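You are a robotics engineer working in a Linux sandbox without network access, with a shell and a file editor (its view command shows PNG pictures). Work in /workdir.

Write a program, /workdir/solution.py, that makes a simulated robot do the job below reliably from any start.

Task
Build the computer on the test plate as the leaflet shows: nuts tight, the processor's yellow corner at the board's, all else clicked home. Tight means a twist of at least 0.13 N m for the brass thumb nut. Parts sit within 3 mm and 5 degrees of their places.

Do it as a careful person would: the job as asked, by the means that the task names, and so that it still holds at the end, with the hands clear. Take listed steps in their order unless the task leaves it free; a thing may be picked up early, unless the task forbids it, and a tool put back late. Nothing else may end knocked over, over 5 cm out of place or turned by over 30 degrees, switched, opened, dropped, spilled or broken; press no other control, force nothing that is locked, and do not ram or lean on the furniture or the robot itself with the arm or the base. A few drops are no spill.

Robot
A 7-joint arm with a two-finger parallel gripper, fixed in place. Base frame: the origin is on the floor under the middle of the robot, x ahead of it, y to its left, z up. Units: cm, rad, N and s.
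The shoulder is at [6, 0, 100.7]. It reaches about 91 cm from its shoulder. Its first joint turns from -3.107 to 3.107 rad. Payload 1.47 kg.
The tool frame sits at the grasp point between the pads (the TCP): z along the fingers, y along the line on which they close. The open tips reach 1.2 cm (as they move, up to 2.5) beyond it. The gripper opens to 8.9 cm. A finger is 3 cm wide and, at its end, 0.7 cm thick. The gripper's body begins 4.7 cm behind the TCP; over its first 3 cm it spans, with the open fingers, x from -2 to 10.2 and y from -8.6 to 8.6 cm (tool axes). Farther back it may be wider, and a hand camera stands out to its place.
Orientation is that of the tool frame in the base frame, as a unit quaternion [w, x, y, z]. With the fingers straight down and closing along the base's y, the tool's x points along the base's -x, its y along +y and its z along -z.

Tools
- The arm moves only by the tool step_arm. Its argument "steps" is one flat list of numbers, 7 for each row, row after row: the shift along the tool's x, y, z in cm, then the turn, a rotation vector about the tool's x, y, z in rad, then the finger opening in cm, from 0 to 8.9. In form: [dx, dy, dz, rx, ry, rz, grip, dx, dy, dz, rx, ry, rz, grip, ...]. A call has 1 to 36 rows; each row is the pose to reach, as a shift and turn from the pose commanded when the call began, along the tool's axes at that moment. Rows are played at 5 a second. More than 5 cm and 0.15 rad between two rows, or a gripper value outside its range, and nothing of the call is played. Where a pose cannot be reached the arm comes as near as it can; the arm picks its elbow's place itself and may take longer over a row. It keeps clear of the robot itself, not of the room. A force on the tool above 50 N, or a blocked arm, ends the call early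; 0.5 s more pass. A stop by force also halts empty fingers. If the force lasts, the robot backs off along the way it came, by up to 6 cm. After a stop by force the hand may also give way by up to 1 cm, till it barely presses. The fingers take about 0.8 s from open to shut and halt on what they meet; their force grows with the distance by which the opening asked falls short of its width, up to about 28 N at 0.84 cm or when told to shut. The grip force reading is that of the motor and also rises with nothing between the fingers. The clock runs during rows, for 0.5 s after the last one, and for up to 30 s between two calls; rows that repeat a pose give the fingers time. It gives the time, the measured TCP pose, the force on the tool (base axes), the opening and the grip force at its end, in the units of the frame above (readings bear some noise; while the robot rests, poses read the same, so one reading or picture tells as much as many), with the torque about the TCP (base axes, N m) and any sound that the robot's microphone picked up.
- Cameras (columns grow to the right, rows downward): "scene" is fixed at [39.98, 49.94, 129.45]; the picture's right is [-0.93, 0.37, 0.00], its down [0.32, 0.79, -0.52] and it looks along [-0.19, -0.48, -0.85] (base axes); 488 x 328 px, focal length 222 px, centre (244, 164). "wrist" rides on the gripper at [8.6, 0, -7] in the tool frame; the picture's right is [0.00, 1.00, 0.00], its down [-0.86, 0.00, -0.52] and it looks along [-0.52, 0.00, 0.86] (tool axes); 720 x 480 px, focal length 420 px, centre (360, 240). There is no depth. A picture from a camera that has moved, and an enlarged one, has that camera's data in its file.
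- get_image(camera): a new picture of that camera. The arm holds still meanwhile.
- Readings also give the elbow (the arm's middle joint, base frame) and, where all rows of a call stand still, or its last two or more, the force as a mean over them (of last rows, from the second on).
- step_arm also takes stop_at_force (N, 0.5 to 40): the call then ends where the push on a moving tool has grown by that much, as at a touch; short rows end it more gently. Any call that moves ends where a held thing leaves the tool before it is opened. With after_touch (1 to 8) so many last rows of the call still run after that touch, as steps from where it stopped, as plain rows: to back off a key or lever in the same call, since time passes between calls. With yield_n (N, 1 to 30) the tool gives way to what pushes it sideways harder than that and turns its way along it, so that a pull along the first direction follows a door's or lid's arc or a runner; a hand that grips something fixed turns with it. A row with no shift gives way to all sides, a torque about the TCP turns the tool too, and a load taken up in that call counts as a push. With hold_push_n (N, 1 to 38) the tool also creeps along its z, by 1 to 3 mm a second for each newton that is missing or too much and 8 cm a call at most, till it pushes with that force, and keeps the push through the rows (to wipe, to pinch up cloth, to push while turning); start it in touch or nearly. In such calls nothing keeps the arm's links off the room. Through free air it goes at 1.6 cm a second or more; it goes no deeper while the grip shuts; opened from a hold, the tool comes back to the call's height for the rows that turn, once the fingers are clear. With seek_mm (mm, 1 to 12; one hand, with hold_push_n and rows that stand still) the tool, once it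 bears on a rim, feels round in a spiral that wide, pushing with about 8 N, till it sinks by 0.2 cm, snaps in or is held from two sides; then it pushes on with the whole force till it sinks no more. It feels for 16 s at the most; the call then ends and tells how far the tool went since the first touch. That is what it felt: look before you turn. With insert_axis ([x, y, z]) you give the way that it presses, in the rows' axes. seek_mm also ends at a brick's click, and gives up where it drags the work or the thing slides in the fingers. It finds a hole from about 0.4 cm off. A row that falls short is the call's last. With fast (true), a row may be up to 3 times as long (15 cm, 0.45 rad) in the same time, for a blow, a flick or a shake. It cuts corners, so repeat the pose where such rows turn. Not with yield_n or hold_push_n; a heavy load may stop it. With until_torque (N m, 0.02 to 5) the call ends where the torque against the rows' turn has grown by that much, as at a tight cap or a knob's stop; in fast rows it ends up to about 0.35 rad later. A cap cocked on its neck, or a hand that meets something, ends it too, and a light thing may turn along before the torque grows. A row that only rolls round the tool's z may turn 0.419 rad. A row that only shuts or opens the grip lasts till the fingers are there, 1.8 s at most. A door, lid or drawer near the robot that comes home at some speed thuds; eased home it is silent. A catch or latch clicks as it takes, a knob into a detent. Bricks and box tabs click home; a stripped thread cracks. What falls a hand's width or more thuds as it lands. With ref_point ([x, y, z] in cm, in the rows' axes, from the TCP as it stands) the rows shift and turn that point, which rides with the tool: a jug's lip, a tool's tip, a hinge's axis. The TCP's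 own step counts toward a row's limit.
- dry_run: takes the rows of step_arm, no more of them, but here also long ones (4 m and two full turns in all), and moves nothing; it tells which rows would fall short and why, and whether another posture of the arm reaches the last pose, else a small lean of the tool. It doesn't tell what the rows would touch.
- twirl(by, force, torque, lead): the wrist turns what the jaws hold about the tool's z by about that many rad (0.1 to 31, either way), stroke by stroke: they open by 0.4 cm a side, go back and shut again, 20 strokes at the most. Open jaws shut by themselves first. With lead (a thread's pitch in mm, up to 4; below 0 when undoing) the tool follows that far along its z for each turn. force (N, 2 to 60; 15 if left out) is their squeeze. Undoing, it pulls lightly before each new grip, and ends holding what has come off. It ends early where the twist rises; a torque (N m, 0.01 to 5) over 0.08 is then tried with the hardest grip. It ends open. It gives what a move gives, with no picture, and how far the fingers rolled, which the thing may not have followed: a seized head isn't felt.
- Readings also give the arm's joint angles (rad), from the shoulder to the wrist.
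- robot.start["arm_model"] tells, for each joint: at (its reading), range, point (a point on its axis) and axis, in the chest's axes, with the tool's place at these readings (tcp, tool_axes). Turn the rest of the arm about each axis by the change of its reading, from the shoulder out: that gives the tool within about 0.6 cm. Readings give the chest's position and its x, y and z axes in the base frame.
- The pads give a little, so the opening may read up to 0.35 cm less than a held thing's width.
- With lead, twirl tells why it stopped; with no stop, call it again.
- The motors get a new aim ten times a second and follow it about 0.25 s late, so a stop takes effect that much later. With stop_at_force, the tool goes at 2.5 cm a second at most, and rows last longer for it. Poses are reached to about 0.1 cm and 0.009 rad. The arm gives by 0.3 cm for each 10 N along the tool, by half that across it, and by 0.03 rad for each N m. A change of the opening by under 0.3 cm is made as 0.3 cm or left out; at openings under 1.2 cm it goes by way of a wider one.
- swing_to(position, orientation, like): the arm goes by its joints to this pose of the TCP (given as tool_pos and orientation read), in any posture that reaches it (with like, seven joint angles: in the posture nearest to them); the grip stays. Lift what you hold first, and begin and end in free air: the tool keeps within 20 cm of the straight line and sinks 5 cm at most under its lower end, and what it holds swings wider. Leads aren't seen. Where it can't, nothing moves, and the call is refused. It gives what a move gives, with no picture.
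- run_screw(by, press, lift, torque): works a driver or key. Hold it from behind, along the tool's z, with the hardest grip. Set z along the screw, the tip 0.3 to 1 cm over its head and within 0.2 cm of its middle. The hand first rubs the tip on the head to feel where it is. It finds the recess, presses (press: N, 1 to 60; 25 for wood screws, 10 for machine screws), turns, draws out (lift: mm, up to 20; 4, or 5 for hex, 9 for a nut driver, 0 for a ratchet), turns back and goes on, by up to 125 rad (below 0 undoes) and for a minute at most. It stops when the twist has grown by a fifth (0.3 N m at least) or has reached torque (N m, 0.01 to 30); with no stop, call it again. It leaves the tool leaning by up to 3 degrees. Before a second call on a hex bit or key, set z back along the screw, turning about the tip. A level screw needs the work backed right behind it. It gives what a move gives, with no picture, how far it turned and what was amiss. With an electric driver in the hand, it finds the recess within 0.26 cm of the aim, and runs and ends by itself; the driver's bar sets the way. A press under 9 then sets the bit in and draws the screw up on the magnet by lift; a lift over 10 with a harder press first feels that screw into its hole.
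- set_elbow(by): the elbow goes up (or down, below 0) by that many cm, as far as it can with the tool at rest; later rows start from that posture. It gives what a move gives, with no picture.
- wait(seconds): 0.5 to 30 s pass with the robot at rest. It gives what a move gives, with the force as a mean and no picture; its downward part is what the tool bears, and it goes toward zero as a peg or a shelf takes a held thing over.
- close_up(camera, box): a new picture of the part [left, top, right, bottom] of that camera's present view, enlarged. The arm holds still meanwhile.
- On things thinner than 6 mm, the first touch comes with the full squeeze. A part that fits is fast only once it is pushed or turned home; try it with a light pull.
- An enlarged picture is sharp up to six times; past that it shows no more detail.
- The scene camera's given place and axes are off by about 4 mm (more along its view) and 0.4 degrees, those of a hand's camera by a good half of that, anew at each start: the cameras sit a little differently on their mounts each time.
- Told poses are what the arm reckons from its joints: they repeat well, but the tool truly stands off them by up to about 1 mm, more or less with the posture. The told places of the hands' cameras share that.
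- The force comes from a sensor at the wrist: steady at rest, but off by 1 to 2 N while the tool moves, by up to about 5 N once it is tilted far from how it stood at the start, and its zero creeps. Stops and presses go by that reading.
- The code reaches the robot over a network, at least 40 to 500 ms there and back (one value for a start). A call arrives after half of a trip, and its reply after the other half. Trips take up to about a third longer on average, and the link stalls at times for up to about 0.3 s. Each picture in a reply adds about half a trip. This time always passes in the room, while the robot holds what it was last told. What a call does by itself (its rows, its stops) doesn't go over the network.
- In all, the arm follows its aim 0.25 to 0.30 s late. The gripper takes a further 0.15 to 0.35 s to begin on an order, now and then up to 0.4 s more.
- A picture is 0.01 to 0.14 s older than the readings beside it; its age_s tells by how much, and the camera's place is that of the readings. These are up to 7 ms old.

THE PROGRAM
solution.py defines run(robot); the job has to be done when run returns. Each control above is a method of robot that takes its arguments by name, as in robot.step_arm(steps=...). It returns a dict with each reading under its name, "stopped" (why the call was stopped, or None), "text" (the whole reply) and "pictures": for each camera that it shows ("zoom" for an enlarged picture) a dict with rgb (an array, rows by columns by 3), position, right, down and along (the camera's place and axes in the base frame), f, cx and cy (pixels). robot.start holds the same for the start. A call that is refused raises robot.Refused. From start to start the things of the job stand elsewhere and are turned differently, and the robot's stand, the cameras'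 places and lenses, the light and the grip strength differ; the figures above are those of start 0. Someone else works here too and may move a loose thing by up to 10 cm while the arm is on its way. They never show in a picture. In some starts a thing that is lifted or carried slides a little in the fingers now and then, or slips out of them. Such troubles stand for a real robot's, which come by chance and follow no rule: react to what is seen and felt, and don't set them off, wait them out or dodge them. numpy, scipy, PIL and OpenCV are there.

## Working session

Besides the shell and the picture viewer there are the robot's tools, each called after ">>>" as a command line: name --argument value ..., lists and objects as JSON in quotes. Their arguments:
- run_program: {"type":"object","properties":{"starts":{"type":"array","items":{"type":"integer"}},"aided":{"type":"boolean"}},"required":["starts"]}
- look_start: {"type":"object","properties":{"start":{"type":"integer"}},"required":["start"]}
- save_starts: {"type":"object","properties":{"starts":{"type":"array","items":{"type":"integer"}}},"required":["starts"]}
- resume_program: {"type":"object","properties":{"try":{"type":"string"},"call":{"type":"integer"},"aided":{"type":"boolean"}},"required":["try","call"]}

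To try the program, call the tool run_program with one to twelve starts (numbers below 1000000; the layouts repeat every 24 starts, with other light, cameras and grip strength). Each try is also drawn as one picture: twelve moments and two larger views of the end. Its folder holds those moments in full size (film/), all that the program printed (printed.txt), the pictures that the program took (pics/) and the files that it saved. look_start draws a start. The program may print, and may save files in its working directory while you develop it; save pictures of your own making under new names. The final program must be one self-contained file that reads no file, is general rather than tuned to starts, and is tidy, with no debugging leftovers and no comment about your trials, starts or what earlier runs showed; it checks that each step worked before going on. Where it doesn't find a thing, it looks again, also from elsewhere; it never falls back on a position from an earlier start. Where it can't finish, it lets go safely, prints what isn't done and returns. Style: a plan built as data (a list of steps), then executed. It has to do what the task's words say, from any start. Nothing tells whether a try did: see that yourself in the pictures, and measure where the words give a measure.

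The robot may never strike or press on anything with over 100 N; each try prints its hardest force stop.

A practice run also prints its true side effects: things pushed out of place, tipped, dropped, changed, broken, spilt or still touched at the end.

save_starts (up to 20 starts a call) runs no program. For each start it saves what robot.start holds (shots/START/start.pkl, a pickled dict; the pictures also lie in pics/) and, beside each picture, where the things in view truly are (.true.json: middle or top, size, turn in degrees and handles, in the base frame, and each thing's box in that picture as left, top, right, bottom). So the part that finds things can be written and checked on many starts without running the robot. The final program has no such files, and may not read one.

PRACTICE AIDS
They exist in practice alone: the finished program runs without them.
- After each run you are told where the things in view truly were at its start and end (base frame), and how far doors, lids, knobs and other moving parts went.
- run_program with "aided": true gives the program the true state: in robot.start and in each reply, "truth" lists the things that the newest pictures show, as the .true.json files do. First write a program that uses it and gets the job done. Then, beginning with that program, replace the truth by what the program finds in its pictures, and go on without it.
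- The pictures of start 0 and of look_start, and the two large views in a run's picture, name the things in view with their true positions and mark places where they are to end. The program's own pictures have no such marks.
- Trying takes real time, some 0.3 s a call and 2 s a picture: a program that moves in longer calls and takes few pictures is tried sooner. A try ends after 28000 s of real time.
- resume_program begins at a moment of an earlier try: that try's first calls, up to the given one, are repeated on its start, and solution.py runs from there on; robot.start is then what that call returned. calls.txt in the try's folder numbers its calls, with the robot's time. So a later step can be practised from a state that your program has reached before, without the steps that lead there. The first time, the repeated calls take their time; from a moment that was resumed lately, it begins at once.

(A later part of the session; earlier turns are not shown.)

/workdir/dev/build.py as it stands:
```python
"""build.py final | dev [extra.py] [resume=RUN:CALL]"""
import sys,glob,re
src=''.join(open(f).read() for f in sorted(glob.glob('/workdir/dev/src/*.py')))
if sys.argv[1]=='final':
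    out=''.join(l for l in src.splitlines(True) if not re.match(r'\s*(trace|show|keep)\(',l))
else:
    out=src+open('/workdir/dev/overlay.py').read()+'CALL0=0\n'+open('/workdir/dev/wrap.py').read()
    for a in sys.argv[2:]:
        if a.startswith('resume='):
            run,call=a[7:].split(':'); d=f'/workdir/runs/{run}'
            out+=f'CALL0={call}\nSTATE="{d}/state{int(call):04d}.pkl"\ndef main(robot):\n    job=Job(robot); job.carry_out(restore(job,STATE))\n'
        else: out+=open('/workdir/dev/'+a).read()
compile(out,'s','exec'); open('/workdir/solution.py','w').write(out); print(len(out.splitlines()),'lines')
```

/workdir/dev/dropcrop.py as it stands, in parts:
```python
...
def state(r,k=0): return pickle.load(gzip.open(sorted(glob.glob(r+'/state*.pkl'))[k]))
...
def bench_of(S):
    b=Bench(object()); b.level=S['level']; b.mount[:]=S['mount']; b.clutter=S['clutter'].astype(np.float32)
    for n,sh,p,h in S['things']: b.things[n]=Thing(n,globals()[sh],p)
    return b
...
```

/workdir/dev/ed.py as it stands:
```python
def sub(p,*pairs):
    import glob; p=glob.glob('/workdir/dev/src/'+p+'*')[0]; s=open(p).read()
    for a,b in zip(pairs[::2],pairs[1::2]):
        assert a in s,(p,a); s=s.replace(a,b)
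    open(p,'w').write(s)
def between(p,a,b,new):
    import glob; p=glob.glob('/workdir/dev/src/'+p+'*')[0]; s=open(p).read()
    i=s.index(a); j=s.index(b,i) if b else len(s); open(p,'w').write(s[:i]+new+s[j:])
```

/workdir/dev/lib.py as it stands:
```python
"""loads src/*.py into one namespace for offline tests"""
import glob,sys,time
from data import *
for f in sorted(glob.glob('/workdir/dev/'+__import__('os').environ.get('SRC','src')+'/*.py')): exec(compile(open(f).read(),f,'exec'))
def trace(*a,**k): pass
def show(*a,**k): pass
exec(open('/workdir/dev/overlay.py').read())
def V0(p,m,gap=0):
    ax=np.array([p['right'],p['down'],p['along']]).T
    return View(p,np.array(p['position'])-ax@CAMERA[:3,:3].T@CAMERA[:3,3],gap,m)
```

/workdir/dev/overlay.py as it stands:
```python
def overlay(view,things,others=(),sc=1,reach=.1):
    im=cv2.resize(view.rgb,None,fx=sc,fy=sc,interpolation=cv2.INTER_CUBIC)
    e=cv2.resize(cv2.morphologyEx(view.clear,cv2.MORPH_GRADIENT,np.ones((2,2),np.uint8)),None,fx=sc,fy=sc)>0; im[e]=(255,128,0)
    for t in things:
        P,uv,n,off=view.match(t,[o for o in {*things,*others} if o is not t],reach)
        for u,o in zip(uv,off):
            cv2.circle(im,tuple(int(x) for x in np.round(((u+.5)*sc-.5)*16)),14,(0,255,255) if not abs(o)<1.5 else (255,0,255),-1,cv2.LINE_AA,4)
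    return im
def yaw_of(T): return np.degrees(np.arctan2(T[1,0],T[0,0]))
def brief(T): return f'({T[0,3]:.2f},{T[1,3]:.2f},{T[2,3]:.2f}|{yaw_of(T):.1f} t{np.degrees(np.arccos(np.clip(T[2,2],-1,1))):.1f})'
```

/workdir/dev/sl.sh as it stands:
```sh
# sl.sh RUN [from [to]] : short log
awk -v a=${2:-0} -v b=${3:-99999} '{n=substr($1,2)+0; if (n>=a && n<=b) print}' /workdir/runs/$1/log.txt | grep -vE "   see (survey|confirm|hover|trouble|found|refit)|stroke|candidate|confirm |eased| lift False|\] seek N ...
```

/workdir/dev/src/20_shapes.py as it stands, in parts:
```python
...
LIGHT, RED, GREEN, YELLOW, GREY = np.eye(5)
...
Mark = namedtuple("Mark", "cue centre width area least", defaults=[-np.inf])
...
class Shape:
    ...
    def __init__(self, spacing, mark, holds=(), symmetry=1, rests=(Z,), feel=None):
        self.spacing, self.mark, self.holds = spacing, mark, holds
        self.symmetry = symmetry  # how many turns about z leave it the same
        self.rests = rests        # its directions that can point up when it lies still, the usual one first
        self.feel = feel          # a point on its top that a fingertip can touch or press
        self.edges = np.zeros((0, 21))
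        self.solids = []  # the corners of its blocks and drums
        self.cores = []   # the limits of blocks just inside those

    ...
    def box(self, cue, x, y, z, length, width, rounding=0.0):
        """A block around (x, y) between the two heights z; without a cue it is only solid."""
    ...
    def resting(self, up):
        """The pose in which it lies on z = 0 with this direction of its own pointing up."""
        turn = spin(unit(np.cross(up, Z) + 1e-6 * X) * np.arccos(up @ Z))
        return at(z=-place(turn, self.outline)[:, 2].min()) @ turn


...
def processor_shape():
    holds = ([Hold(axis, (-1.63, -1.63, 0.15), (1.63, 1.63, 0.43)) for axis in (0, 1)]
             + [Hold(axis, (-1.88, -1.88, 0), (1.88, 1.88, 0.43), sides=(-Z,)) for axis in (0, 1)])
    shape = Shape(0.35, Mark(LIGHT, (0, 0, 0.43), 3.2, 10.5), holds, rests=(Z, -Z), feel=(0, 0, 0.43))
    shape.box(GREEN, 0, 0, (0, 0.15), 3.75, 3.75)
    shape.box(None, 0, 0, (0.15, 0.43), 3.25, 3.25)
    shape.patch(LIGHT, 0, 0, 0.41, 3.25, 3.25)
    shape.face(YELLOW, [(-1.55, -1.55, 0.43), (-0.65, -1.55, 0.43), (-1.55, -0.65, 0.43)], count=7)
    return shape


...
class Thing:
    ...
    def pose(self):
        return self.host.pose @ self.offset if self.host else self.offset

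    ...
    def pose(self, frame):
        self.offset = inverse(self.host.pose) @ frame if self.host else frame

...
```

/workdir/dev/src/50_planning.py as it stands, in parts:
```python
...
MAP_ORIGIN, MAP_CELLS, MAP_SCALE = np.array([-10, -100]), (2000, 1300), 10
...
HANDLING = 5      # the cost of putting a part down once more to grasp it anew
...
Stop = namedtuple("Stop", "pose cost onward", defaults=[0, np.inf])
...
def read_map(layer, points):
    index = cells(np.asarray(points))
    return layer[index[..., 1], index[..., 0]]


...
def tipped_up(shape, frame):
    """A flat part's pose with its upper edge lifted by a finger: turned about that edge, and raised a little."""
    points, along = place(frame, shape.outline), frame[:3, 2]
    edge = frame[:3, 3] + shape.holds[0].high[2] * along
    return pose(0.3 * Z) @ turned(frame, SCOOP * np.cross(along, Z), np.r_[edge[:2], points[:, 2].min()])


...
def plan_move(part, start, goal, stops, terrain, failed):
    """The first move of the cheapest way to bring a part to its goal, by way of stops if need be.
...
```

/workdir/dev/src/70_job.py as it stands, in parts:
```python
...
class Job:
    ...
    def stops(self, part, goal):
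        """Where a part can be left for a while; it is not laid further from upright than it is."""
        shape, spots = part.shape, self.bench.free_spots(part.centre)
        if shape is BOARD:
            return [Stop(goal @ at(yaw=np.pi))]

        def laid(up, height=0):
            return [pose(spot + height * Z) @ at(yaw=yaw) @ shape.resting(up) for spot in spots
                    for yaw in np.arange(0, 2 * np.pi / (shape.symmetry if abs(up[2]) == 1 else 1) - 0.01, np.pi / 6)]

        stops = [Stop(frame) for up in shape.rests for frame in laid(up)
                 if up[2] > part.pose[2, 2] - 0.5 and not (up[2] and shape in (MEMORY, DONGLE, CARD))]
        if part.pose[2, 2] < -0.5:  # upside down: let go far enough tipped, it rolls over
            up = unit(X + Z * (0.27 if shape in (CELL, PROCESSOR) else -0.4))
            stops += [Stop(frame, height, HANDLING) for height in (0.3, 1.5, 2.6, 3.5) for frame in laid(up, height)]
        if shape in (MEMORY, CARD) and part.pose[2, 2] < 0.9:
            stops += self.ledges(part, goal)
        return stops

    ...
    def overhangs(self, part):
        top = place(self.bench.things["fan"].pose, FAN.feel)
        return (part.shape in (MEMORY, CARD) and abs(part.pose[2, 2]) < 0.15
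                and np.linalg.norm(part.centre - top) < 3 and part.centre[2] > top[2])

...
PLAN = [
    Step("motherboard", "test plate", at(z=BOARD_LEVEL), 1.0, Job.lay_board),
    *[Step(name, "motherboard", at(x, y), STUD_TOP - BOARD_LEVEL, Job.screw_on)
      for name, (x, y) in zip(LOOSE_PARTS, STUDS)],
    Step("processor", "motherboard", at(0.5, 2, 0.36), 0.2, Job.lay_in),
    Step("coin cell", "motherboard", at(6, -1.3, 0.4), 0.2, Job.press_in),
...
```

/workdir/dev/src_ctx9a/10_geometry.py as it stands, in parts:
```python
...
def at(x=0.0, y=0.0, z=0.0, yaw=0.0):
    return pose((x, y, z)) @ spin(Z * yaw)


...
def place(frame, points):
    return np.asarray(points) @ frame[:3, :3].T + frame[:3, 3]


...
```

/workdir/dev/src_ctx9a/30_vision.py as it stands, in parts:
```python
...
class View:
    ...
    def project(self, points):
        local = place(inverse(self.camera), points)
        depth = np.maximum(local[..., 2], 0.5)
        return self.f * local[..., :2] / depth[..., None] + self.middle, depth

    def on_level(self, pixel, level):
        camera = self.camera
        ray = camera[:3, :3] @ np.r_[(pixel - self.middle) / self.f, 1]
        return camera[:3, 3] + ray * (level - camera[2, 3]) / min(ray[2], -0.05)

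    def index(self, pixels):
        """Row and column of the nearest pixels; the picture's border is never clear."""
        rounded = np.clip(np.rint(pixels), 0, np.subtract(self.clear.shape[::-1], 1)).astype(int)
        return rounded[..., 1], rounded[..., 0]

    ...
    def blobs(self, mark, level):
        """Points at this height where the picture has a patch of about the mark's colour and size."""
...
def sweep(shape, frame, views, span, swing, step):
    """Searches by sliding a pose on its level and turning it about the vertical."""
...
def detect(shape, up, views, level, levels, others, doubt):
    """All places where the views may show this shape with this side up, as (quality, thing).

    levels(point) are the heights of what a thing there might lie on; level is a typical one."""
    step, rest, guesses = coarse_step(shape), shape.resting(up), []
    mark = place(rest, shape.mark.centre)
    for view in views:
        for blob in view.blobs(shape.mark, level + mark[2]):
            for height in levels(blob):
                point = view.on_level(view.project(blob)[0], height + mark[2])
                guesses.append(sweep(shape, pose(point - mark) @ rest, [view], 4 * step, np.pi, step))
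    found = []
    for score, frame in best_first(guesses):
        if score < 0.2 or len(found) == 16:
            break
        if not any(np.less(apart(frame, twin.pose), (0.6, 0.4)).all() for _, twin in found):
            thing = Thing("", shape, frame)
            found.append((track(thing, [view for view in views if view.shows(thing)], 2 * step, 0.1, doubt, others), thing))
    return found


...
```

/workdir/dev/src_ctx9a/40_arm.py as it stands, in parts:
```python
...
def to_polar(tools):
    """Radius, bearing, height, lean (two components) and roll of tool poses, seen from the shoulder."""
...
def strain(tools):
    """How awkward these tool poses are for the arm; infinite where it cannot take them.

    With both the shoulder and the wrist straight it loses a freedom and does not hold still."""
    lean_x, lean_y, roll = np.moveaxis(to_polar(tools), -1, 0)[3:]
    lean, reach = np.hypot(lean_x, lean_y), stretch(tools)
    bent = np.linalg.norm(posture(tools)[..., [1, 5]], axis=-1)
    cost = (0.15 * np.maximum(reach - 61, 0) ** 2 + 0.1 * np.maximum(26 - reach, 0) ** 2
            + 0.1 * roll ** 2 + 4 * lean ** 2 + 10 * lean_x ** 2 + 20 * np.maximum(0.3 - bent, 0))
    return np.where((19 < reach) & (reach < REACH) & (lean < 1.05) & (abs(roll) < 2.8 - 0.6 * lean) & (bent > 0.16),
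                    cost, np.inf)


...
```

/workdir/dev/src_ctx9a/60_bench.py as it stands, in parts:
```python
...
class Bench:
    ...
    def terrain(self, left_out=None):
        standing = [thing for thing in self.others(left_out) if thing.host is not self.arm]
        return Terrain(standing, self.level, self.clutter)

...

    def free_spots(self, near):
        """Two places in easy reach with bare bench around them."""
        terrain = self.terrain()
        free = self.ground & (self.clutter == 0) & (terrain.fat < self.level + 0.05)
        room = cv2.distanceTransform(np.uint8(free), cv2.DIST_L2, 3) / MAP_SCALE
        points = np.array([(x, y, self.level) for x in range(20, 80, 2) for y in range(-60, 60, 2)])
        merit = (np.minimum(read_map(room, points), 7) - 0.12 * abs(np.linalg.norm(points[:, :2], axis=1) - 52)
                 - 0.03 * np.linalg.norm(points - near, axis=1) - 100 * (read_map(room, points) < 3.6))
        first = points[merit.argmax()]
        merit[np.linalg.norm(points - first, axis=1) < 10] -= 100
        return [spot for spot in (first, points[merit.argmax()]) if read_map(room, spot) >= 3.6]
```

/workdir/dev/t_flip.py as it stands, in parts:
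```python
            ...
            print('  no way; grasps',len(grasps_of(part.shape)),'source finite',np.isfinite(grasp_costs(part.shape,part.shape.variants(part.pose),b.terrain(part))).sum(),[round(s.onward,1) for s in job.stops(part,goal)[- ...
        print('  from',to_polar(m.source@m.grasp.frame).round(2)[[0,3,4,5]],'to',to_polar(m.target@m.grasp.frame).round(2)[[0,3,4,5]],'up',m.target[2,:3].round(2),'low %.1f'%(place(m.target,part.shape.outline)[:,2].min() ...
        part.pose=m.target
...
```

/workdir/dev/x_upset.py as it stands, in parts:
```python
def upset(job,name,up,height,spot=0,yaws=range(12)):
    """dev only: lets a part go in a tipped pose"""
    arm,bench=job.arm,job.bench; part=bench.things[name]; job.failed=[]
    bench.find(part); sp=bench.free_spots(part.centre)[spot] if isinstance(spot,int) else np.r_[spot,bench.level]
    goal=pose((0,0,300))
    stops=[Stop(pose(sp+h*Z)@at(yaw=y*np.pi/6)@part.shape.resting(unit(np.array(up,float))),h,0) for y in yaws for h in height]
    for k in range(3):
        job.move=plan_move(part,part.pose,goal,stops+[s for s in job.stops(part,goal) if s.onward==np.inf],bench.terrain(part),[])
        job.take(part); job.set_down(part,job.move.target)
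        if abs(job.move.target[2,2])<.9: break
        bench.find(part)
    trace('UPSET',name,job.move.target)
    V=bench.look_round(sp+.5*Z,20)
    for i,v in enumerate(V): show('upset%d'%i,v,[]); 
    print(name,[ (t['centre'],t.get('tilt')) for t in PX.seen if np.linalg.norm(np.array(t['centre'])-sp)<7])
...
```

View /workdir/view/a.png

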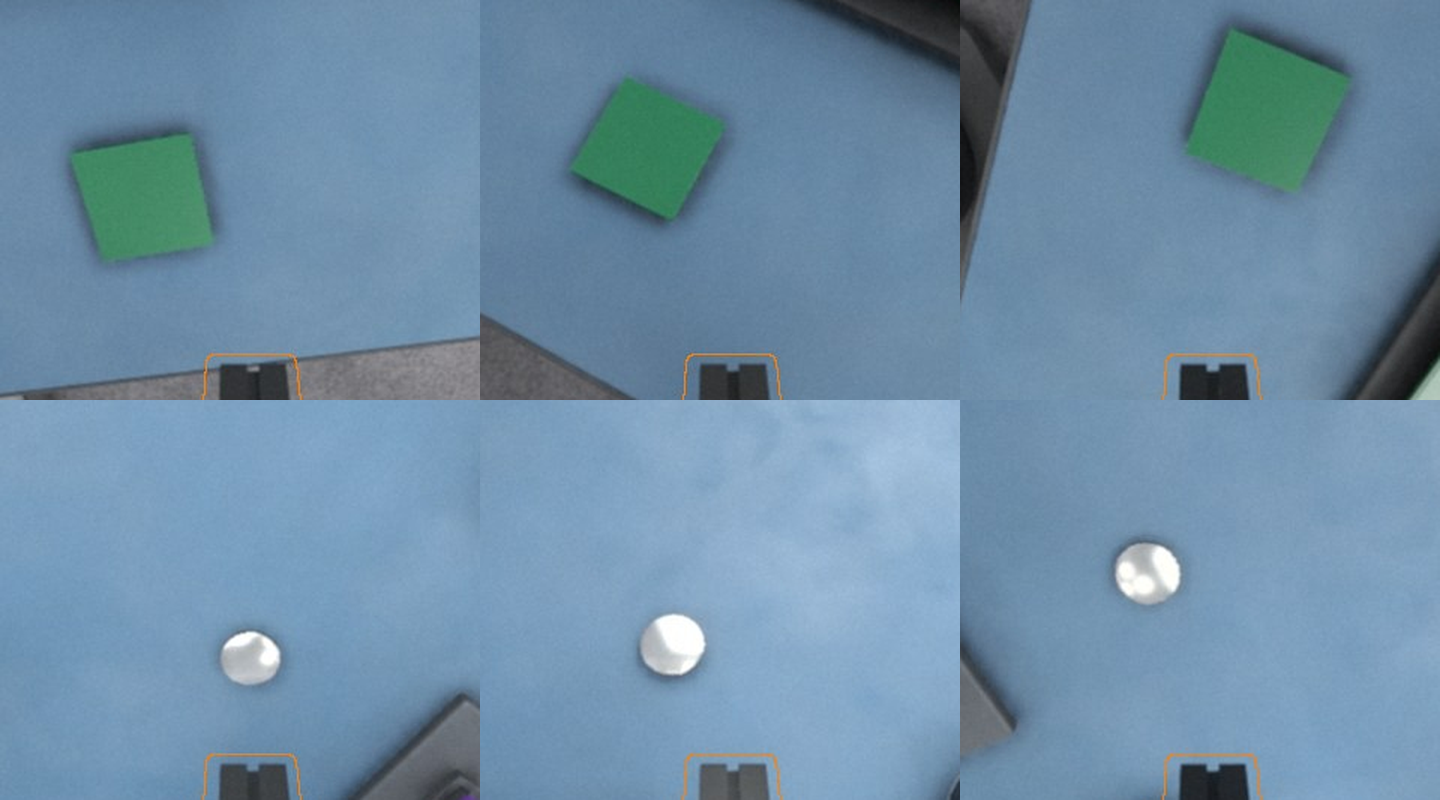

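```bash
cd /workdir/dev; cat > e40.py <<'E'
from ed import *
sub('20',
'''        self.spacing, self.mark, self.holds = spacing, mark, holds
''','''        self.spacing, self.mark, self.holds = spacing, mark, holds
        self.underside = mark     # its mark when it lies upside down
''',
'''    shape.box(GREEN, 0, 0, (0, 0.15), 3.75, 3.75)
''','''    shape.underside = Mark(GREEN + LIGHT / 2, (0, 0, 0), 3.7, 14)
    shape.box(GREEN, 0, 0, (0, 0.15), 3.75, 3.75)
''')
sub('30','''    mark = place(rest, shape.mark.centre)
    for view in views:
        for blob in view.blobs(shape.mark, level + mark[2]):
            for height in levels(blob):
                point = view.on_level(view.project(blob)[0], height + mark[2])
                guesses.append(sweep(shape, pose(point - mark) @ rest, [view], 4 * step, np.pi, step))
''','''    mark = shape.underside if up[2] < 0 else shape.mark
    centre = place(rest, mark.centre)
    for view in views:
        for blob in view.blobs(mark, level + centre[2]):
            for height in levels(blob):
                point = view.on_level(view.project(blob)[0], height + centre[2])
                guesses.append(sweep(shape, pose(point - centre) @ rest, [view], 4 * step, np.pi, step))
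''')
sub('60','''    def free_spots(self, near):
        """Two places in easy reach with bare bench around them."""''','''    def free_spots(self, near, count):
        """Up to so many places in easy reach with bare bench around them."""''',
'''        first = points[merit.argmax()]
        merit[np.linalg.norm(points - first, axis=1) < 10] -= 100
        return [spot for spot in (first, points[merit.argmax()]) if read_map(room, spot) >= 3.6]
''','''        spots = []
        while len(spots) < count and merit.max() > -50:
            spots.append(points[merit.argmax()])
            merit[np.linalg.norm(points - spots[-1], axis=1) < 10] -= 100
        return spots
''')
sub('70','''        shape, spots = part.shape, self.bench.free_spots(part.centre)
''','''        shape, spots = part.shape, self.bench.free_spots(part.centre, 2 if part.pose[2, 2] > -0.5 else 5)
''','''for height in (0.3, 1.5, 2.6, 3.5)''','''for height in (0.3, 1.5, 3, 4.5)''')
E
python3 e40.py; sed -i 's/free_spots(part.centre)/free_spots(part.centre,2)/' x_upset.py t_flip.py; cat > t_flip2.py <<'E'
from dropcrop import *
import lib
P=[]
def tr(*a):
    if a[0]=='plan': P[:]=[round(float(x),1) for x in a[2:] if isinstance(x,(float,np.floating))]
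lib.trace=tr
for r in sorted(glob.glob('/workdir/runs/03[167]_*'))[int(sys.argv[2])::2]:
  for name,up in eval(sys.argv[1]):
    k=[s.part for s in PLAN].index(name)
    try: S=state(r,k)
    except IndexError: continue
    b=bench_of(S); b.ground=np.unpackbits(S['ground']).reshape(MAP_CELLS)>0
    job=Job.__new__(Job); job.bench=b
    part=b.things[name]; step=PLAN[k]; goal=b.things[step.host].pose@step.seat
    xy=b.free_spots(part.centre,2)[0][:2]
    part.pose=at(*xy,b.level,1)@part.shape.resting(up); print(r[-11:],name[:6],up[up!=0],end=': '); t0=time.time()
    for k in range(4):
        try: m=plan_move(part,tipped_up(part.shape,part.pose) if job.overhangs(part) else part.pose,goal,job.stops(part,goal),b.terrain(part),[])
        except Trouble as t: print('NO WAY',end=''); break
        print(P[:2],end=' '); part.pose=m.target
        if m.final or .1<abs(m.target[2,2])<.9:
            print(to_polar(m.source@m.grasp.frame).round(1)[[0,3,4,5]],to_polar(m.target@m.grasp.frame).round(1)[[0,3,4,5]],'low %.1f'%(place(m.target,part.shape.outline)[:,2].min()-b.level),end=''); break
    print(' %.0fs'%(time.time()-t0),flush=True)
E
(python3 t_flip2.py "[('coin cell',-Z),('graphics card',-X)]" 0 > /tmp/f0 &  python3 t_flip2.py "[('coin cell',-Z),('graphics card',-X)]" 1 > /tmp/f1; wait); cat /tmp/f0 /tmp/f1 | sort -k2,2 -s | sed 's/  */ /g'
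```

```text
/031_start1 coin c [-1.]: [16.3, 8.9] [44.9 -0.1 -1. -0.1] [46.5 -0. 0.8 0. ] low 4.5 7s
/031_start6 coin c [-1.]: [10.3, 14.0] [62.6 0.2 -0.9 0.2] [45.4 0.7 -0.6 -2.3] low 4.5 6s
/031_start8 coin c [-1.]: [11.4, 11.3] [47.3 -0.3 -0.9 -0.3] [44.1 -0.5 0.7 0.6] low 4.5 6s
036_start11 coin c [-1.]: [12.2, 11.8] [42.1 0.7 -0.6 0.9] [51.6 -0.4 0.8 0.5] low 4.5 6s
036_start14 coin c [-1.]: [2.0, 0.0] [7.1, 10.0] [62.6 0.2 -0.9 0.2] [49.1 -0.2 0.8 0.3] low 4.5 13s
036_start16 coin c [-1.]: [2.0, 0.0] [11.6, 9.5] [64.3 0.7 -0.8 0.7] [48.8 -0.4 0.7 0.5] low 4.5 13s
036_start19 coin c [-1.]: [16.0, 10.0] [48.1 -0.9 0.5 -2. ] [52.4 0.3 0.7 -0.4] low 4.5 7s
/037_start1 coin c [-1.]: [16.3, 8.9] [44.9 -0.1 -1. -0.1] [46.5 -0. 0.8 0. ] low 4.5 6s
037_start15 coin c [-1.]: [2.0, 0.0] [8.2, 9.7] [63. -0.1 -1. -0.1] [50.4 -0.5 0.6 0.6] low 4.5 12s
037_start22 coin c [-1.]: [2.6, 0.6] [7.0, 10.8] [70.3 0.1 -1. 0.1] [49.8 -0.6 0.5 0.8] low 4.5 11s
/031_start2 coin c [-1.]: [7.1, 11.0] [44.9 -0.1 -1. -0.1] [48.5 -0.6 0.5 0.8] low 4.5 6s
/031_start5 coin c [-1.]: [2.0, 0.0] [8.1, 7.9] [44.3 -0.3 -1. -0.3] [39.7 -0.2 0.8 0.3] low 4.5 14s
/031_start7 coin c [-1.]: [7.5, 9.2] [45.3 0.3 -0.9 0.4] [41. 0.1 0.9 -0.1] low 4.5 7s
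/031_start9 coin c [-1.]: [2.6, 0.6] [7.5, 14.0] [71. 0. -1. 0.] [52.2 0.7 -0.6 -2.3] low 4.5 12s
036_start13 coin c [-1.]: [14.0, 9.4] [47.3 0.1 -1. 0.1] [48.6 0. 0.9 -0. ] low 4.5 6s
036_start15 coin c [-1.]: [2.0, 0.0] [8.2, 9.7] [63. -0.1 -1. -0.1] [50.4 -0.5 0.6 0.6] low 4.5 12s
036_start17 coin c [-1.]: [2.0, 0.7] [8.5, 13.0] [69.5 -0.4 -1. -0.4] [37.5 -0.3 0.8 0.8] low 4.5 10s
036_start20 coin c [-1.]: [12.6, 12.1] [55.5 -0. -1. -0. ] [52. -0.5 0.7 0.6] low 4.5 6s
037_start12 coin c [-1.]: [16.3, 8.1] [54. -0.1 -1. -0.1] [40.3 -0.2 0.8 0.3] low 4.5 6s
037_start21 coin c [-1.]: [10.8, 14.3] [48.3 -0.2 -0.9 -0.2] [55.3 0.7 -0.5 -2.2] low 4.5 6s
037_start23 coin c [-1.]: [12.7, 12.8] [47.3 0.1 -1. 0.1] [42.8 -0.6 0.6 0.8] low 4.5 6s
/031_start1 graphi [-1.]: [0.0, 0.2] [8.5, 2.8] [63.1 -0.1 -1. 1.4] [74.8 0.1 -0. 1.3] low 2.5 11s
/031_start6 graphi [-1.]: [0.0, 0.1] [9.8, 1.7] [58.4 -0.5 -0.8 0.9] [66.6 0.1 0.1 2.3] low 2.5 11s
/031_start8 graphi [-1.]: [0.1, 0.1] [6.7, 1.3] [63. -0.2 -1. -1.9] [61.4 -0.2 0.1 1.1] low 2.4 13s
036_start11 graphi [-1.]: [0.3, 0.2] [8.9, 1.2] [54.4 -0.4 -0.9 -2.1] [62.2 0.1 0.1 -0.7] low 2.5 12s
036_start14 graphi [-1.]: [0.1, 0.1] [8.4, 0.6] [55.7 -0.3 -0.9 -2. ] [62.7 0. 0.1 -0.5] low 2.4 11s
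036_start16 graphi [-1.]: [0.1, 0.2] [8.6, 0.8] [56.4 -0.2 -0.9 1.3] [68.1 0.1 -0. 1.3] low 2.5 11s
/037_start1 graphi [-1.]: [0.0, 0.2] [8.5, 2.8] [63.1 -0.1 -1. 1.4] [74.9 0.1 -0. 1.3] low 2.5 10s
037_start15 graphi [-1.]: [0.3, 0.1] [9.9, 1.7] [60.7 -0.5 -0.8 0.9] [68.5 0. 0.1 2.4] low 2.5 11s
037_start22 graphi [-1.]: [0.2, 0.1] [10.7, 1.4] [61.9 -0.6 -0.7 0.9] [69.5 0. -0. 2.4] low 2.5 10s
/031_start2 graphi [-1.]: [0.1, 0.1] [8.0, 0.9] [57.1 -0.4 -0.9 1. ] [57.9 -0.1 -0.1 -0.5] low 2.4 11s
/031_start5 graphi [-1.]: [0.1, 0.1] [8.7, 1.2] [56.9 -0.4 -0.9 -2.1] [64.7 0.1 0.1 -0.7] low 2.5 12s
/031_start7 graphi [-1.]: [0.0, 0.1] [9.8, 0.6] [61.6 -0.5 -0.8 -2.1] [68.7 -0. 0. -0.6] low 2.4 12s
/031_start9 graphi [-1.]: [0.1, 0.1] [8.4, 1.0] [63.5 -0.3 -0.9 -1.9] [69.8 0. 0. -0.5] low 2.5 11s
036_start13 graphi [-1.]: [0.5, 0.4] [11.5, 1.0] [60.3 -0.6 -0.8 0.8] [69.5 0.1 -0.1 0.9] low 2.5 11s
036_start15 graphi [-1.]: [0.3, 0.1] [9.9, 1.7] [60.6 -0.5 -0.8 0.9] [68.4 0. 0.1 2.4] low 2.5 11s
036_start17 graphi [-1.]: [0.1, 0.1] [10.3, 1.4] [51. -0.6 -0.8 0.8] [59.2 0.1 0.1 2.3] low 2.5 11s
036_start20 graphi [-1.]: [0.4, 0.1] [9.9, 1.8] [60.2 0.4 -0.9 -1. ] [69.4 -0.2 -0.1 -1. ] low 2.5 11s
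037_start12 graphi [-1.]: [0.0, 0.1] [8.1, 0.6] [56.1 -0.3 -0.9 -2. ] [63. 0. 0.1 -0.5] low 2.4 11s
037_start21 graphi [-1.]: [0.8, 0.3] [13.2, 2.3] [69. 0.7 -0.7 -0.6] [73.9 -0.1 -0.2 -0.6] low 2.5 10s
037_start23 graphi [-1.]: [0.3, 0.1] [7.6, 1.4] [58.5 -0.4 -0.9 1. ] [59.2 -0.1 -0.2 -0.5] low 2.4 11s
```

```bash
cd /workdir/dev; python3 - <<'E'
from ed import *
sub('70','[Stop(frame, height, HANDLING) for height in (0.3, 1.5, 3, 4.5)','[Stop(frame, 3 * height, HANDLING) for height in (0.3, 1.5, 3.3, 4.5)')
E
cat > xa.py <<'E'
COUNT=9
UPSET={'processor':((1,0,-.27),(1.5,2.6,3.5)),'coin cell':((1,0,-.27),(1.5,2.6,3.5),1),
 'second memory module':((0,1,.9),(.5,1.5,2.5)),'first memory module':((0,-1,.9),(.5,1.5,2.5)),'graphics card':((-1,0,.9),(.5,1.5,2.5))}
E
python3 build.py dev resume=037_start15:403 x_upset.py xa.py
```

```text
1947 lines
```

>>> resume_program --try "037_start15" --call 403 --aided true

```text
start 15: the program ran to its end; ended at 1469 s after 327 calls; force stops 0; side effects: none; picture: runs/039_start15/film.png
truly, at the start (base frame, cm): test plate middle [54.6, 40.3, 75.5], turned -90.0 degrees; motherboard middle [53.4, 71.6, 78.1], turned -111.0 degrees; processor middle [48.0, 6.4, 76.0], turned -92.0 degrees; brass thumb nut middle [39.6, 36.0, 75.0], turned -151.0 degrees; coin cell middle [54.0, 6.2, 76.0], turned -92.0 degrees; heat sink middle [32.8, 18.8, 75.5], turned -64.0 degrees; processor fan middle [35.1, 5.4, 74.7], turned -78.0 degrees; red memory module middle [47.7, 17.4, 76.4], turned -92.0 degrees; red memory module middle [51.7, 17.3, 76.4], turned -92.0 degrees; yellow power module middle [75.4, 25.8, 74.6], turned -21.0 degrees; purple licence dongle middle [59.7, 6.0, 76.9], turned -92.0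 degrees; blue graphics card middle [59.6, 17.0, 77.7], turned 178.0 degrees; parts holder middle [53.8, 14.0, 75.3], turned -92.0 degrees; sensor pack middle [50.5, -4.7, 75.1], turned -88.0 degrees; fuse pack middle [43.8, -4.7, 74.9], turned -94.0 degrees; bulb pack middle [57.2, -4.7, 75.0], turned -92.0 degrees
truly, at the end (base frame, cm): 
truly, parts that move: spares box inner wall turns from 90 (shut) to 0 (open) degrees: 0 at the start, 0 to 0 on the way, 0 at the end; spares box right front ear turns from 90 (shut) to 0 (open) degrees: -0 at the start, -0 to -0 on the way, -0 at the end; spares box front wall turns from 90 (shut) to 0 (open) degrees: -0 at the start, -0 to -0 on the way, -0 at the end; spares box left side turns from 90 (shut) to 0 (open) degrees: 0 at the start, 0 to 0 on the way, 0 at the end; spares box left front ear turns from 90 (shut) to 0 (open) degrees: -0 at the start, -0 to -0 on the way, -0 at the end; spares box wall top turns from 90 (shut) to 0 (open) degrees: -0 at the start, -0 to -0 on the way, -0 at the end
processor [([37.8, 38.8, 74.2], 180)]
GAVE UP processor the processor could not be fitted
end 1468.5
```

```bash
cd /workdir/dev; sh sl.sh 039_start15 | grep -vE "refit|scrutin|LOST|feel|lowered|pushed|seek" | cut -c1-150
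```

```text
[407 846] plan processor to 30 cost 15.805 8.690 ahead 0.000 direct inf
[425 881] grip 3.260 3.260 [-0.02  0.03  0.04] [-0.51 -0.24  3.02]
[434 902] UPSET processor (36.00,38.00,79.36|90.0 t105.1)
[476 969]    see FOUND processor (37.81,38.82,74.45|-107.6 t180.0)  true-est=[-0.01 -0.02 -0.03] yaw=72.0 tilt=180
[476 969] plan processor to 91 cost 0.818 0.804 ahead 30.796 direct inf
[476 969] move [50.19  0.88 76.57  0.   -0.    0.38] [64.28  0.09 76.56  0.   -0.   -0.09] 3.760 False 0.000 False
[490 996] grip 3.770 3.760 [-0.    0.02  0.06] [-0.15 -0.37  0.7 ]
[502 1019] plan processor to 115 cost 1.017 2.842 ahead 31.948 direct inf
[502 1019] move [64.24  0.1  76.56 -0.    0.    1.46] [72.   -0.   76.56  0.    0.   -1.57] 3.760 False 0.000 False
[517 1046] grip 3.770 3.760 [0.02 0.03 0.05] [-0.19 -0.32  0.28]
[529 1069] plan processor to 93 cost 2.872 1.039 ahead 38.868 direct inf
[529 1069] move [72.03  0.   76.56  0.    0.    1.57] [56.6   1.01 76.56  0.    0.   -1.54] 3.760 False 0.000 False
[545 1099] grip 3.770 3.760 [0.   0.02 0.04] [-0.66 -0.21  0.55]
[558 1127] plan processor to 114 cost 1.041 0.913 ahead 37.449 direct inf
[558 1127] move [56.66  1.01 76.57 -0.    0.   -1.54] [66.   -0.   76.56  0.   -0.    1.05] 3.760 False 0.000 False
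[574 1154] grip 3.770 3.760 [0.03 0.02 0.06] [-0.36 -0.22  0.9 ]
[587 1178] plan processor to 118 cost 0.914 0.917 ahead 38.086 direct inf
[587 1178] move [65.97 -0.   76.56 -0.   -0.    1.05] [66.24  1.07 76.56  0.    0.   -1.07] 3.760 False 0.000 False
[603 1207] grip 3.770 3.760 [-0.    0.01  0.04] [-0.39 -0.3   0.52]
[617 1237] plan processor to 114 cost 0.829 0.913 ahead 37.449 direct inf
[617 1237] move [66.23  1.07 76.57 -0.   -0.    0.51] [66.   -0.   76.56  0.   -0.    1.05] 3.760 False 0.000 False
[632 1264] grip 3.770 3.760 [-0.05 -0.    0.05] [ 0.21 -0.01  1.2 ]
[645 1295] plan processor to 118 cost 0.913 0.917 ahead 38.086 direct inf
[645 1295] move [65.98 -0.   76.56 -0.   -0.    1.05] [66.24  1.07 76.56  0.    0.   -1.07] 3.760 False 0.000 False
[661 1324] grip 3.770 3.760 [-0.02  0.02  0.04] [-0.02 -0.14  0.4 ]
[675 1355] plan processor to 114 cost 0.915 0.913 ahead 37.449 direct inf
[675 1355] move [66.08  1.07 76.57 -0.   -0.   -1.06] [66.   -0.   76.56  0.   -0.    1.05] 3.760 False 0.000 False
[692 1387] grip 3.770 3.760 [-0.05  0.02  0.01] [-0.25 -0.29  2.06]
[705 1416] plan processor to 118 cost 0.914 0.917 ahead 38.086 direct inf
[705 1416] move [66.   -0.   76.56 -0.   -0.    1.05] [66.24  1.07 76.56  0.    0.   -1.07] 3.760 False 0.000 False
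[721 1445] grip 3.770 3.760 [-0.04 -0.    0.03] [-0.21 -0.2   1.05]
[730 1468] GAVE UP the processor could not be fitted
[730 1468] END cpu 60.940 pics 30 MB 485
```

```bash
cd /workdir/dev; python3 - <<'E'
from ed import *
sub('60','''    def free_spots(self, near, count):
        """Up to so many places in easy reach with bare bench around them."""
        terrain = self.terrain()
''','''    def free_spots(self, part, count):
        """Up to so many places for a part, in easy reach and with bare bench around them."""
        terrain, near = self.terrain(part), self.things["test plate"].centre
''')
sub('70','free_spots(part.centre, 2','free_spots(part, 2')
sub('40','(lean < 1.05)','(lean < 1.07)')
E
sed -i 's/free_spots(part.centre,2)/free_spots(part,2)/' x_upset.py t_flip.py t_flip2.py
python3 build.py dev resume=037_start15:403 x_upset.py xa.py
```

```text
1947 lines
```

>>> resume_program --try "037_start15" --call 403 --aided true

```text
start 15: the program ran to its end; ended at 1988 s after 667 calls; force stops 0; side effects: none; picture: runs/040_start15/film.png
truly, at the start (base frame, cm): test plate middle [54.6, 40.3, 75.5], turned -90.0 degrees; motherboard middle [53.4, 71.6, 78.1], turned -111.0 degrees; processor middle [48.0, 6.4, 76.0], turned -92.0 degrees; brass thumb nut middle [39.6, 36.0, 75.0], turned -151.0 degrees; coin cell middle [54.0, 6.2, 76.0], turned -92.0 degrees; heat sink middle [32.8, 18.8, 75.5], turned -64.0 degrees; processor fan middle [35.1, 5.4, 74.7], turned -78.0 degrees; red memory module middle [47.7, 17.4, 76.4], turned -92.0 degrees; red memory module middle [51.7, 17.3, 76.4], turned -92.0 degrees; yellow power module middle [75.4, 25.8, 74.6], turned -21.0 degrees; purple licence dongle middle [59.7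, 6.0, 76.9], turned -92.0 degrees; blue graphics card middle [59.6, 17.0, 77.7], turned 178.0 degrees; parts holder middle [53.8, 14.0, 75.3], turned -92.0 degrees; sensor pack middle [50.5, -4.7, 75.1], turned -88.0 degrees; fuse pack middle [43.8, -4.7, 74.9], turned -94.0 degrees; bulb pack middle [57.2, -4.7, 75.0], turned -92.0 degrees
truly, at the end (base frame, cm): test plate middle [54.6, 40.2, 75.5], turned -90.0 degrees; motherboard middle [54.5, 40.2, 77.6], turned -90.0 degrees; brass thumb nut middle [46.1, 30.7, 77.2], turned -65.0 degrees; brass thumb nut middle [46.0, 49.7, 77.2], turned -18.0 degrees; coin cell middle [53.2, 34.2, 76.8], turned 28.0 degrees; heat sink middle [56.5, 39.7, 78.5], turned -90.0 degrees; processor fan middle [56.5, 39.7, 80.4], turned -90.0 degrees; red memory module middle [47.7, 17.4, 76.4], turned -92.0 degrees; red memory module middle [50.8, 44.1, 77.9], turned -173.0 degrees; blue graphics card middle [59.6, 17.0, 77.7], turned 178.0 degrees; board rest middle [53.4, 71.6, 75.2], turned -111.0 degrees; parts holder middle [53.8, 14.0, 75.3], turned -92.0 degrees; leaflet middle [80.9, 53.4, 87.3], turned -82.0 degrees
truly, parts that move: spares box inner wall turns from 90 (shut) to 0 (open) degrees: 0 at the start, 0 to 0 on the way, 0 at the end; spares box right front ear turns from 90 (shut) to 0 (open) degrees: -0 at the start, -0 to -0 on the way, -0 at the end; spares box front wall turns from 90 (shut) to 0 (open) degrees: -0 at the start, -0 to -0 on the way, -0 at the end
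processor [([31.7, 39.2, 74.2], 180)]
coin cell [([38.0, 48.3, 74.2], 0)]
second memory module [([36.5, 38.7, 74.3], 90)]
GAVE UP second memory module the second memory module could not be fitted
end 1987.8
```

```bash
cd /workdir/dev; sh sl.sh 040_start15 | grep -vE "refit|scrutin|LOST|feel|lowered|pushed|seek" | cut -c1-150
```

```text
[407 846] plan processor to 30 cost 15.822 8.690 ahead 0.000 direct inf
[425 880] grip 3.260 3.260 [-0.04  0.01  0.  ] [ 0.21 -0.16  1.97]
[434 902] UPSET processor (36.00,38.00,79.36|90.0 t105.1)
[472 960]    see FOUND processor (31.64,39.24,74.47|-2.6 t180.0)  true-est=[ 0.06 -0.04 -0.05] yaw=177.0 tilt=180
[472 960] plan processor to 244 cost 14.679 15.133 ahead 5.000 direct inf
[472 960] move [47.48  0.97 76.5   0.89  0.55  2.13] [50.21  0.93 79.73 -0.47  0.63  0.64] 3.760 False 0.000 False
[488 995] grip 3.770 3.760 [0.02 0.01 0.01] [-0.57 -0.39  0.17]
[524 1058]    see FOUND processor (34.60,38.94,74.01|110.9 t0.0)  true-est=[ 0.   -0.04 -0.03] yaw=111.0 tilt=0
[524 1058] plan processor to 0 cost 0.460 0.084 ahead 0.000 direct 0.543
[524 1058] move [48.31  0.94 76.61  0.    0.   -2.14] [64.33  0.67 79.26 -0.    0.    0.91] 3.260 True 0.000 False
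[538 1083] grip 3.260 3.260 [ 0.01 -0.01  0.  ] [-0.54 -0.17  2.03]
[544 1094] held processor 1.305 [-0.    0.01 -0.05] [ 0.77 -3.6  -0.53] 3.260 [1.26 1.31]
[546 1096] held processor 1.340 [-0.    0.02 -0.04] [ 1.6  -5.79 -1.41] 3.260 [1.29 1.34]
[554 1106] SEATED processor 0.852 [-0.09  0.03 -0.  ] [-0.    0.    0.01] 0
[554 1106] STATE 554 6
[558 1113] plan coin cell to 3 cost 6.943 29.421 ahead 0.000 direct inf
[573 1138] grip 1.970 2.000 [0.05 0.03 0.06] [ 0.14 -0.4   0.22]
[582 1162] UPSET coin cell (36.00,48.00,78.56|-180.0 t105.1)
[624 1225] plus [46.88]
[625 1225]    see FOUND coin cell (38.01,48.35,74.00|-0.0 t0.0)  true-est=[-0.01 -0.05  0.04] yaw=73.0 tilt=0
[625 1225] plan coin cell to 0 cost 2.000 2.013 ahead 0.000 direct 4.013
[625 1225] move [57.98  0.99 76.51 -0.   -0.    0.06] [58.33  0.63 79.22  0.    0.   -0.36] 2.000 True 0.000 False
[639 1246] grip 1.970 2.000 [0.03 0.01 0.01] [ 0.03 -0.67  1.16]
[645 1254] held coin cell 1.810 [ 0.02  0.03 -0.07] [ 0.72 -6.95  0.  ] 1.970 [1.76 1.81 1.76]
[647 1255] held coin cell 1.833 [ 0.03  0.03 -0.09] [  1.59 -11.39   0.01] 1.970 [1.79 1.83 1.79]
[657 1273]    ! ['heard: snap']
[663 1280] SEATED coin cell 1.000 [-0.01  0.    0.01] [ 0.   -0.    0.01] 1
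[663 1280] STATE 663 7
[667 1286] plan heat sink to 0 cost 0.565 0.543 ahead 0.000 direct 1.108
[667 1286] move [32.74  0.61 77.57 -0.    0.   -0.15] [64.27  0.67 80.63  0.    0.   -0.66] 5.600 True 0.000 False
[674 1297] grip 5.610 5.600 [-0.05  0.   -0.04] [-0.16 -0.12  0.79]
[680 1306] held heat sink 0.759 [-0.04  0.    0.14] [-0.81 10.5   0.03] 5.610 [0.71 0.72 0.76 0.44 0.07 0.07]
[682 1308] held heat sink 0.795 [-0.09  0.01 -0.11] [ 0.41  3.57 -0.7 ] 5.610 [0.75 0.79 0.74 0.32 0.09 0.12]
[686 1318]    ! ['heard: snap']
[693 1327] SEATED heat sink 0.617 [-0.02  0.04  0.  ] [-0.  0.  0.] 2
[693 1327] STATE 693 8
[697 1333] plan fan to 0 cost 0.291 0.211 ahead 0.000 direct 0.502
[697 1333] move [29.76  0.18 76.88 -0.    0.09  0.02] [64.34  0.66 82.55  0.05  0.07 -0.66] 5.000 True 0.000 False
[704 1344] grip 5.000 5.000 [ 0.    0.03 -0.03] [-0.44 -0.32  0.76]
[710 1355] held fan 1.866 [-0.01  0.03  0.04] [  0.15 -10.31  -0.14] 5.000 [1.81 1.87 1.84 1.79 0.65]
[712 1357] held fan 1.848 [-0.03  0.03  0.06] [  0.29 -17.46  -0.06] 5.000 [1.8  1.85 1.79 0.69 0.54]
[716 1366]    ! ['heard: snap']
[723 1375] SEATED fan 0.828 [ 0.05 -0.01  0.  ] [-0.    0.   -0.01] 3
[723 1375] STATE 723 9
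[727 1380] plan second memory module to 36 cost 0.512 6.891 ahead 0.000 direct inf
[735 1396] grip 0.610 0.600 [ 0.01 -0.    0.02] [-0.25 -0.18  0.56]
[744 1419] UPSET second memory module (36.00,38.00,76.56|-30.0 t48.0)
[762 1450] plan second memory module to 0 cost 3.241 0.642 ahead 0.000 direct 3.882
[762 1450] move [47.46  0.88 79.34  0.15 -0.83 -1.33] [59.77  0.74 80.69 -0.05  0.05 -2.3 ] 0.600 True 0.000 False
[766 1461] TROUBLE second memory module the second memory module is no longer where it was
[795 1499]    see FOUND second memory module (37.08,40.19,74.33|-24.1 t90.0)  true-est=[ 0.07 -0.03 -0.03] yaw=-24.0 tilt=90
[795 1499] plan second memory module to 51 cost 0.830 0.580 ahead 10.944 direct inf
[795 1499] move [49.25  0.9  76.63 -0.   -0.    1.82] [62.75  0.68 83.8   0.    0.    0.9 ] 3.200 False 0.000 False
[808 1529] grip 3.200 3.200 [ 0.08  0.01 -0.04] [-0.29 -0.65  0.53]
[824 1555] plan second memory module to 0 cost 9.513 2.033 ahead 0.000 direct 11.546
[824 1555] move [60.49  0.71 82.74 -0.48 -0.83  0.95] [59.55  0.74 81.42  0.11 -0.09  0.84] 0.600 True 0.000 False
[835 1581]    see under second memory module (56.13,39.79,81.50|-88.3 t89.9)  true-est=[ 0.17 -0.05 -0.1 ] yaw=-89.0 tilt=90
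[838 1585] grip 0.000 0.600 [ 0.01 -0.01  0.01] [-0.18 -0.88  0.23]
[838 1585] TROUBLE second memory module the second memory module is not between the fingers as it should be
[873 1635]    see FOUND second memory module (57.32,39.90,81.46|-84.9 t89.9)  true-est=[-0.03  0.05 -0.07] yaw=-85.0 tilt=90
[873 1635] plan second memory module to 51 cost 14.471 3.328 ahead 9.550 direct inf
[873 1635] move [66.94  0.71 82.86  0.78  0.13  0.78] [65.16  0.73 84.06  0.39 -0.34  0.85] 3.200 False 0.000 False
[880 1655]    see under second memory module (57.40,39.90,81.46|-85.1 t89.9)  true-est=[0.39 2.24 0.93] yaw=-104.0 tilt=93
[883 1660] grip 0.000 3.200 [ 0.02 -0.01  0.01] [-0.1  -0.78  0.92]
[883 1660] TROUBLE second memory module the second memory module is not between the fingers as it should be
[913 1702]    see FOUND second memory module (52.34,41.78,78.38|-141.7 t101.1)  true-est=[ 0.09 -0.04 -0.07] yaw=-142.0 tilt=96
[913 1702] plan second memory module to 51 cost 0.813 0.695 ahead 10.949 direct inf
[913 1702] move [60.38  0.77 80.1  -0.19  0.06 -0.13] [61.56  0.66 83.87 -0.14  0.11  0.92] 3.200 False 0.000 False
[921 1725] grip 2.520 3.200 [ 0.    0.01 -0.08] [-0.78 -0.06  1.53]
[921 1725] TROUBLE second memory module the second memory module is not between the fingers as it should be
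[949 1766]    see FOUND second memory module (52.75,41.69,78.39|-135.9 t101.1)  true-est=[ 0.11 -0.05 -0.08] yaw=-136.0 tilt=89
[949 1766] plan second memory module to 51 cost 3.638 1.099 ahead 9.470 direct inf
[949 1766] move [66.24  0.76 80.96 -0.19 -0.35  0.02] [65.27  0.73 83.91  0.16 -0.14  0.85] 3.200 False 0.000 False
[957 1788]    ! ['stopped in row 2: the held thing left the tool; the commanded pose is now the measured one']
[957 1788] grip 0.000 3.200 [-0.05  0.02 -0.16] [-0.56  0.52  1.33]
[957 1788] TROUBLE second memory module the second memory module is not between the fingers as it should be
[984 1827]    see FOUND second memory module (50.50,45.82,77.58|14.0 t78.6)  true-est=[ 0.18 -0.79  0.  ] yaw=-166.0 tilt=92
[984 1827] plan second memory module to 51 cost 3.253 1.150 ahead 10.949 direct inf
[984 1827] move [61.18  0.81 79.91 -0.11  0.19  2.53] [64.04  0.71 83.97  0.21 -0.18  0.87] 3.200 False 0.000 False
[992 1852] grip 2.550 3.200 [-0.03  0.   -0.08] [-0.75 -0.97  1.11]
[992 1852] TROUBLE second memory module the second memory module is not between the fingers as it should be
[1021 1895]    see FOUND second memory module (50.54,45.90,77.56|11.7 t78.6)  true-est=[ 0.19 -0.76  0.02] yaw=-169.0 tilt=92
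[1021 1895] plan second memory module to 51 cost 3.766 2.120 ahead 9.477 direct inf
[1021 1895] move [61.23  0.81 79.93 -0.16  0.11 -0.64] [64.08  0.71 84.03  0.13 -0.11 -2.27] 3.200 False 0.000 False
[1029 1918] grip 2.480 3.200 [-0.04 -0.05 -0.06] [-0.41 -0.67  1.43]
[1029 1918] TROUBLE second memory module the second memory module is not between the fingers as it should be
[1058 1959]    see FOUND second memory module (50.48,46.29,77.55|10.4 t78.6)  true-est=[ 0.2  -0.84  0.04] yaw=-170.0 tilt=92
[1058 1959] plan second memory module to 51 cost 3.939 3.305 ahead 10.952 direct inf
[1058 1959] move [59.89  0.84 79.69 -0.04  0.26 -0.71] [65.4   0.73 84.17  0.26 -0.23 -2.3 ] 3.200 False 0.000 False
[1066 1983] grip 2.520 3.200 [ 0.01  0.01 -0.05] [-0.52 -0.75  0.89]
[1066 1983] TROUBLE second memory module the second memory module is not between the fingers as it should be
[1070 1988] GAVE UP the second memory module could not be fitted
[1070 1988] END cpu 212.736 pics 138 MB 475
```

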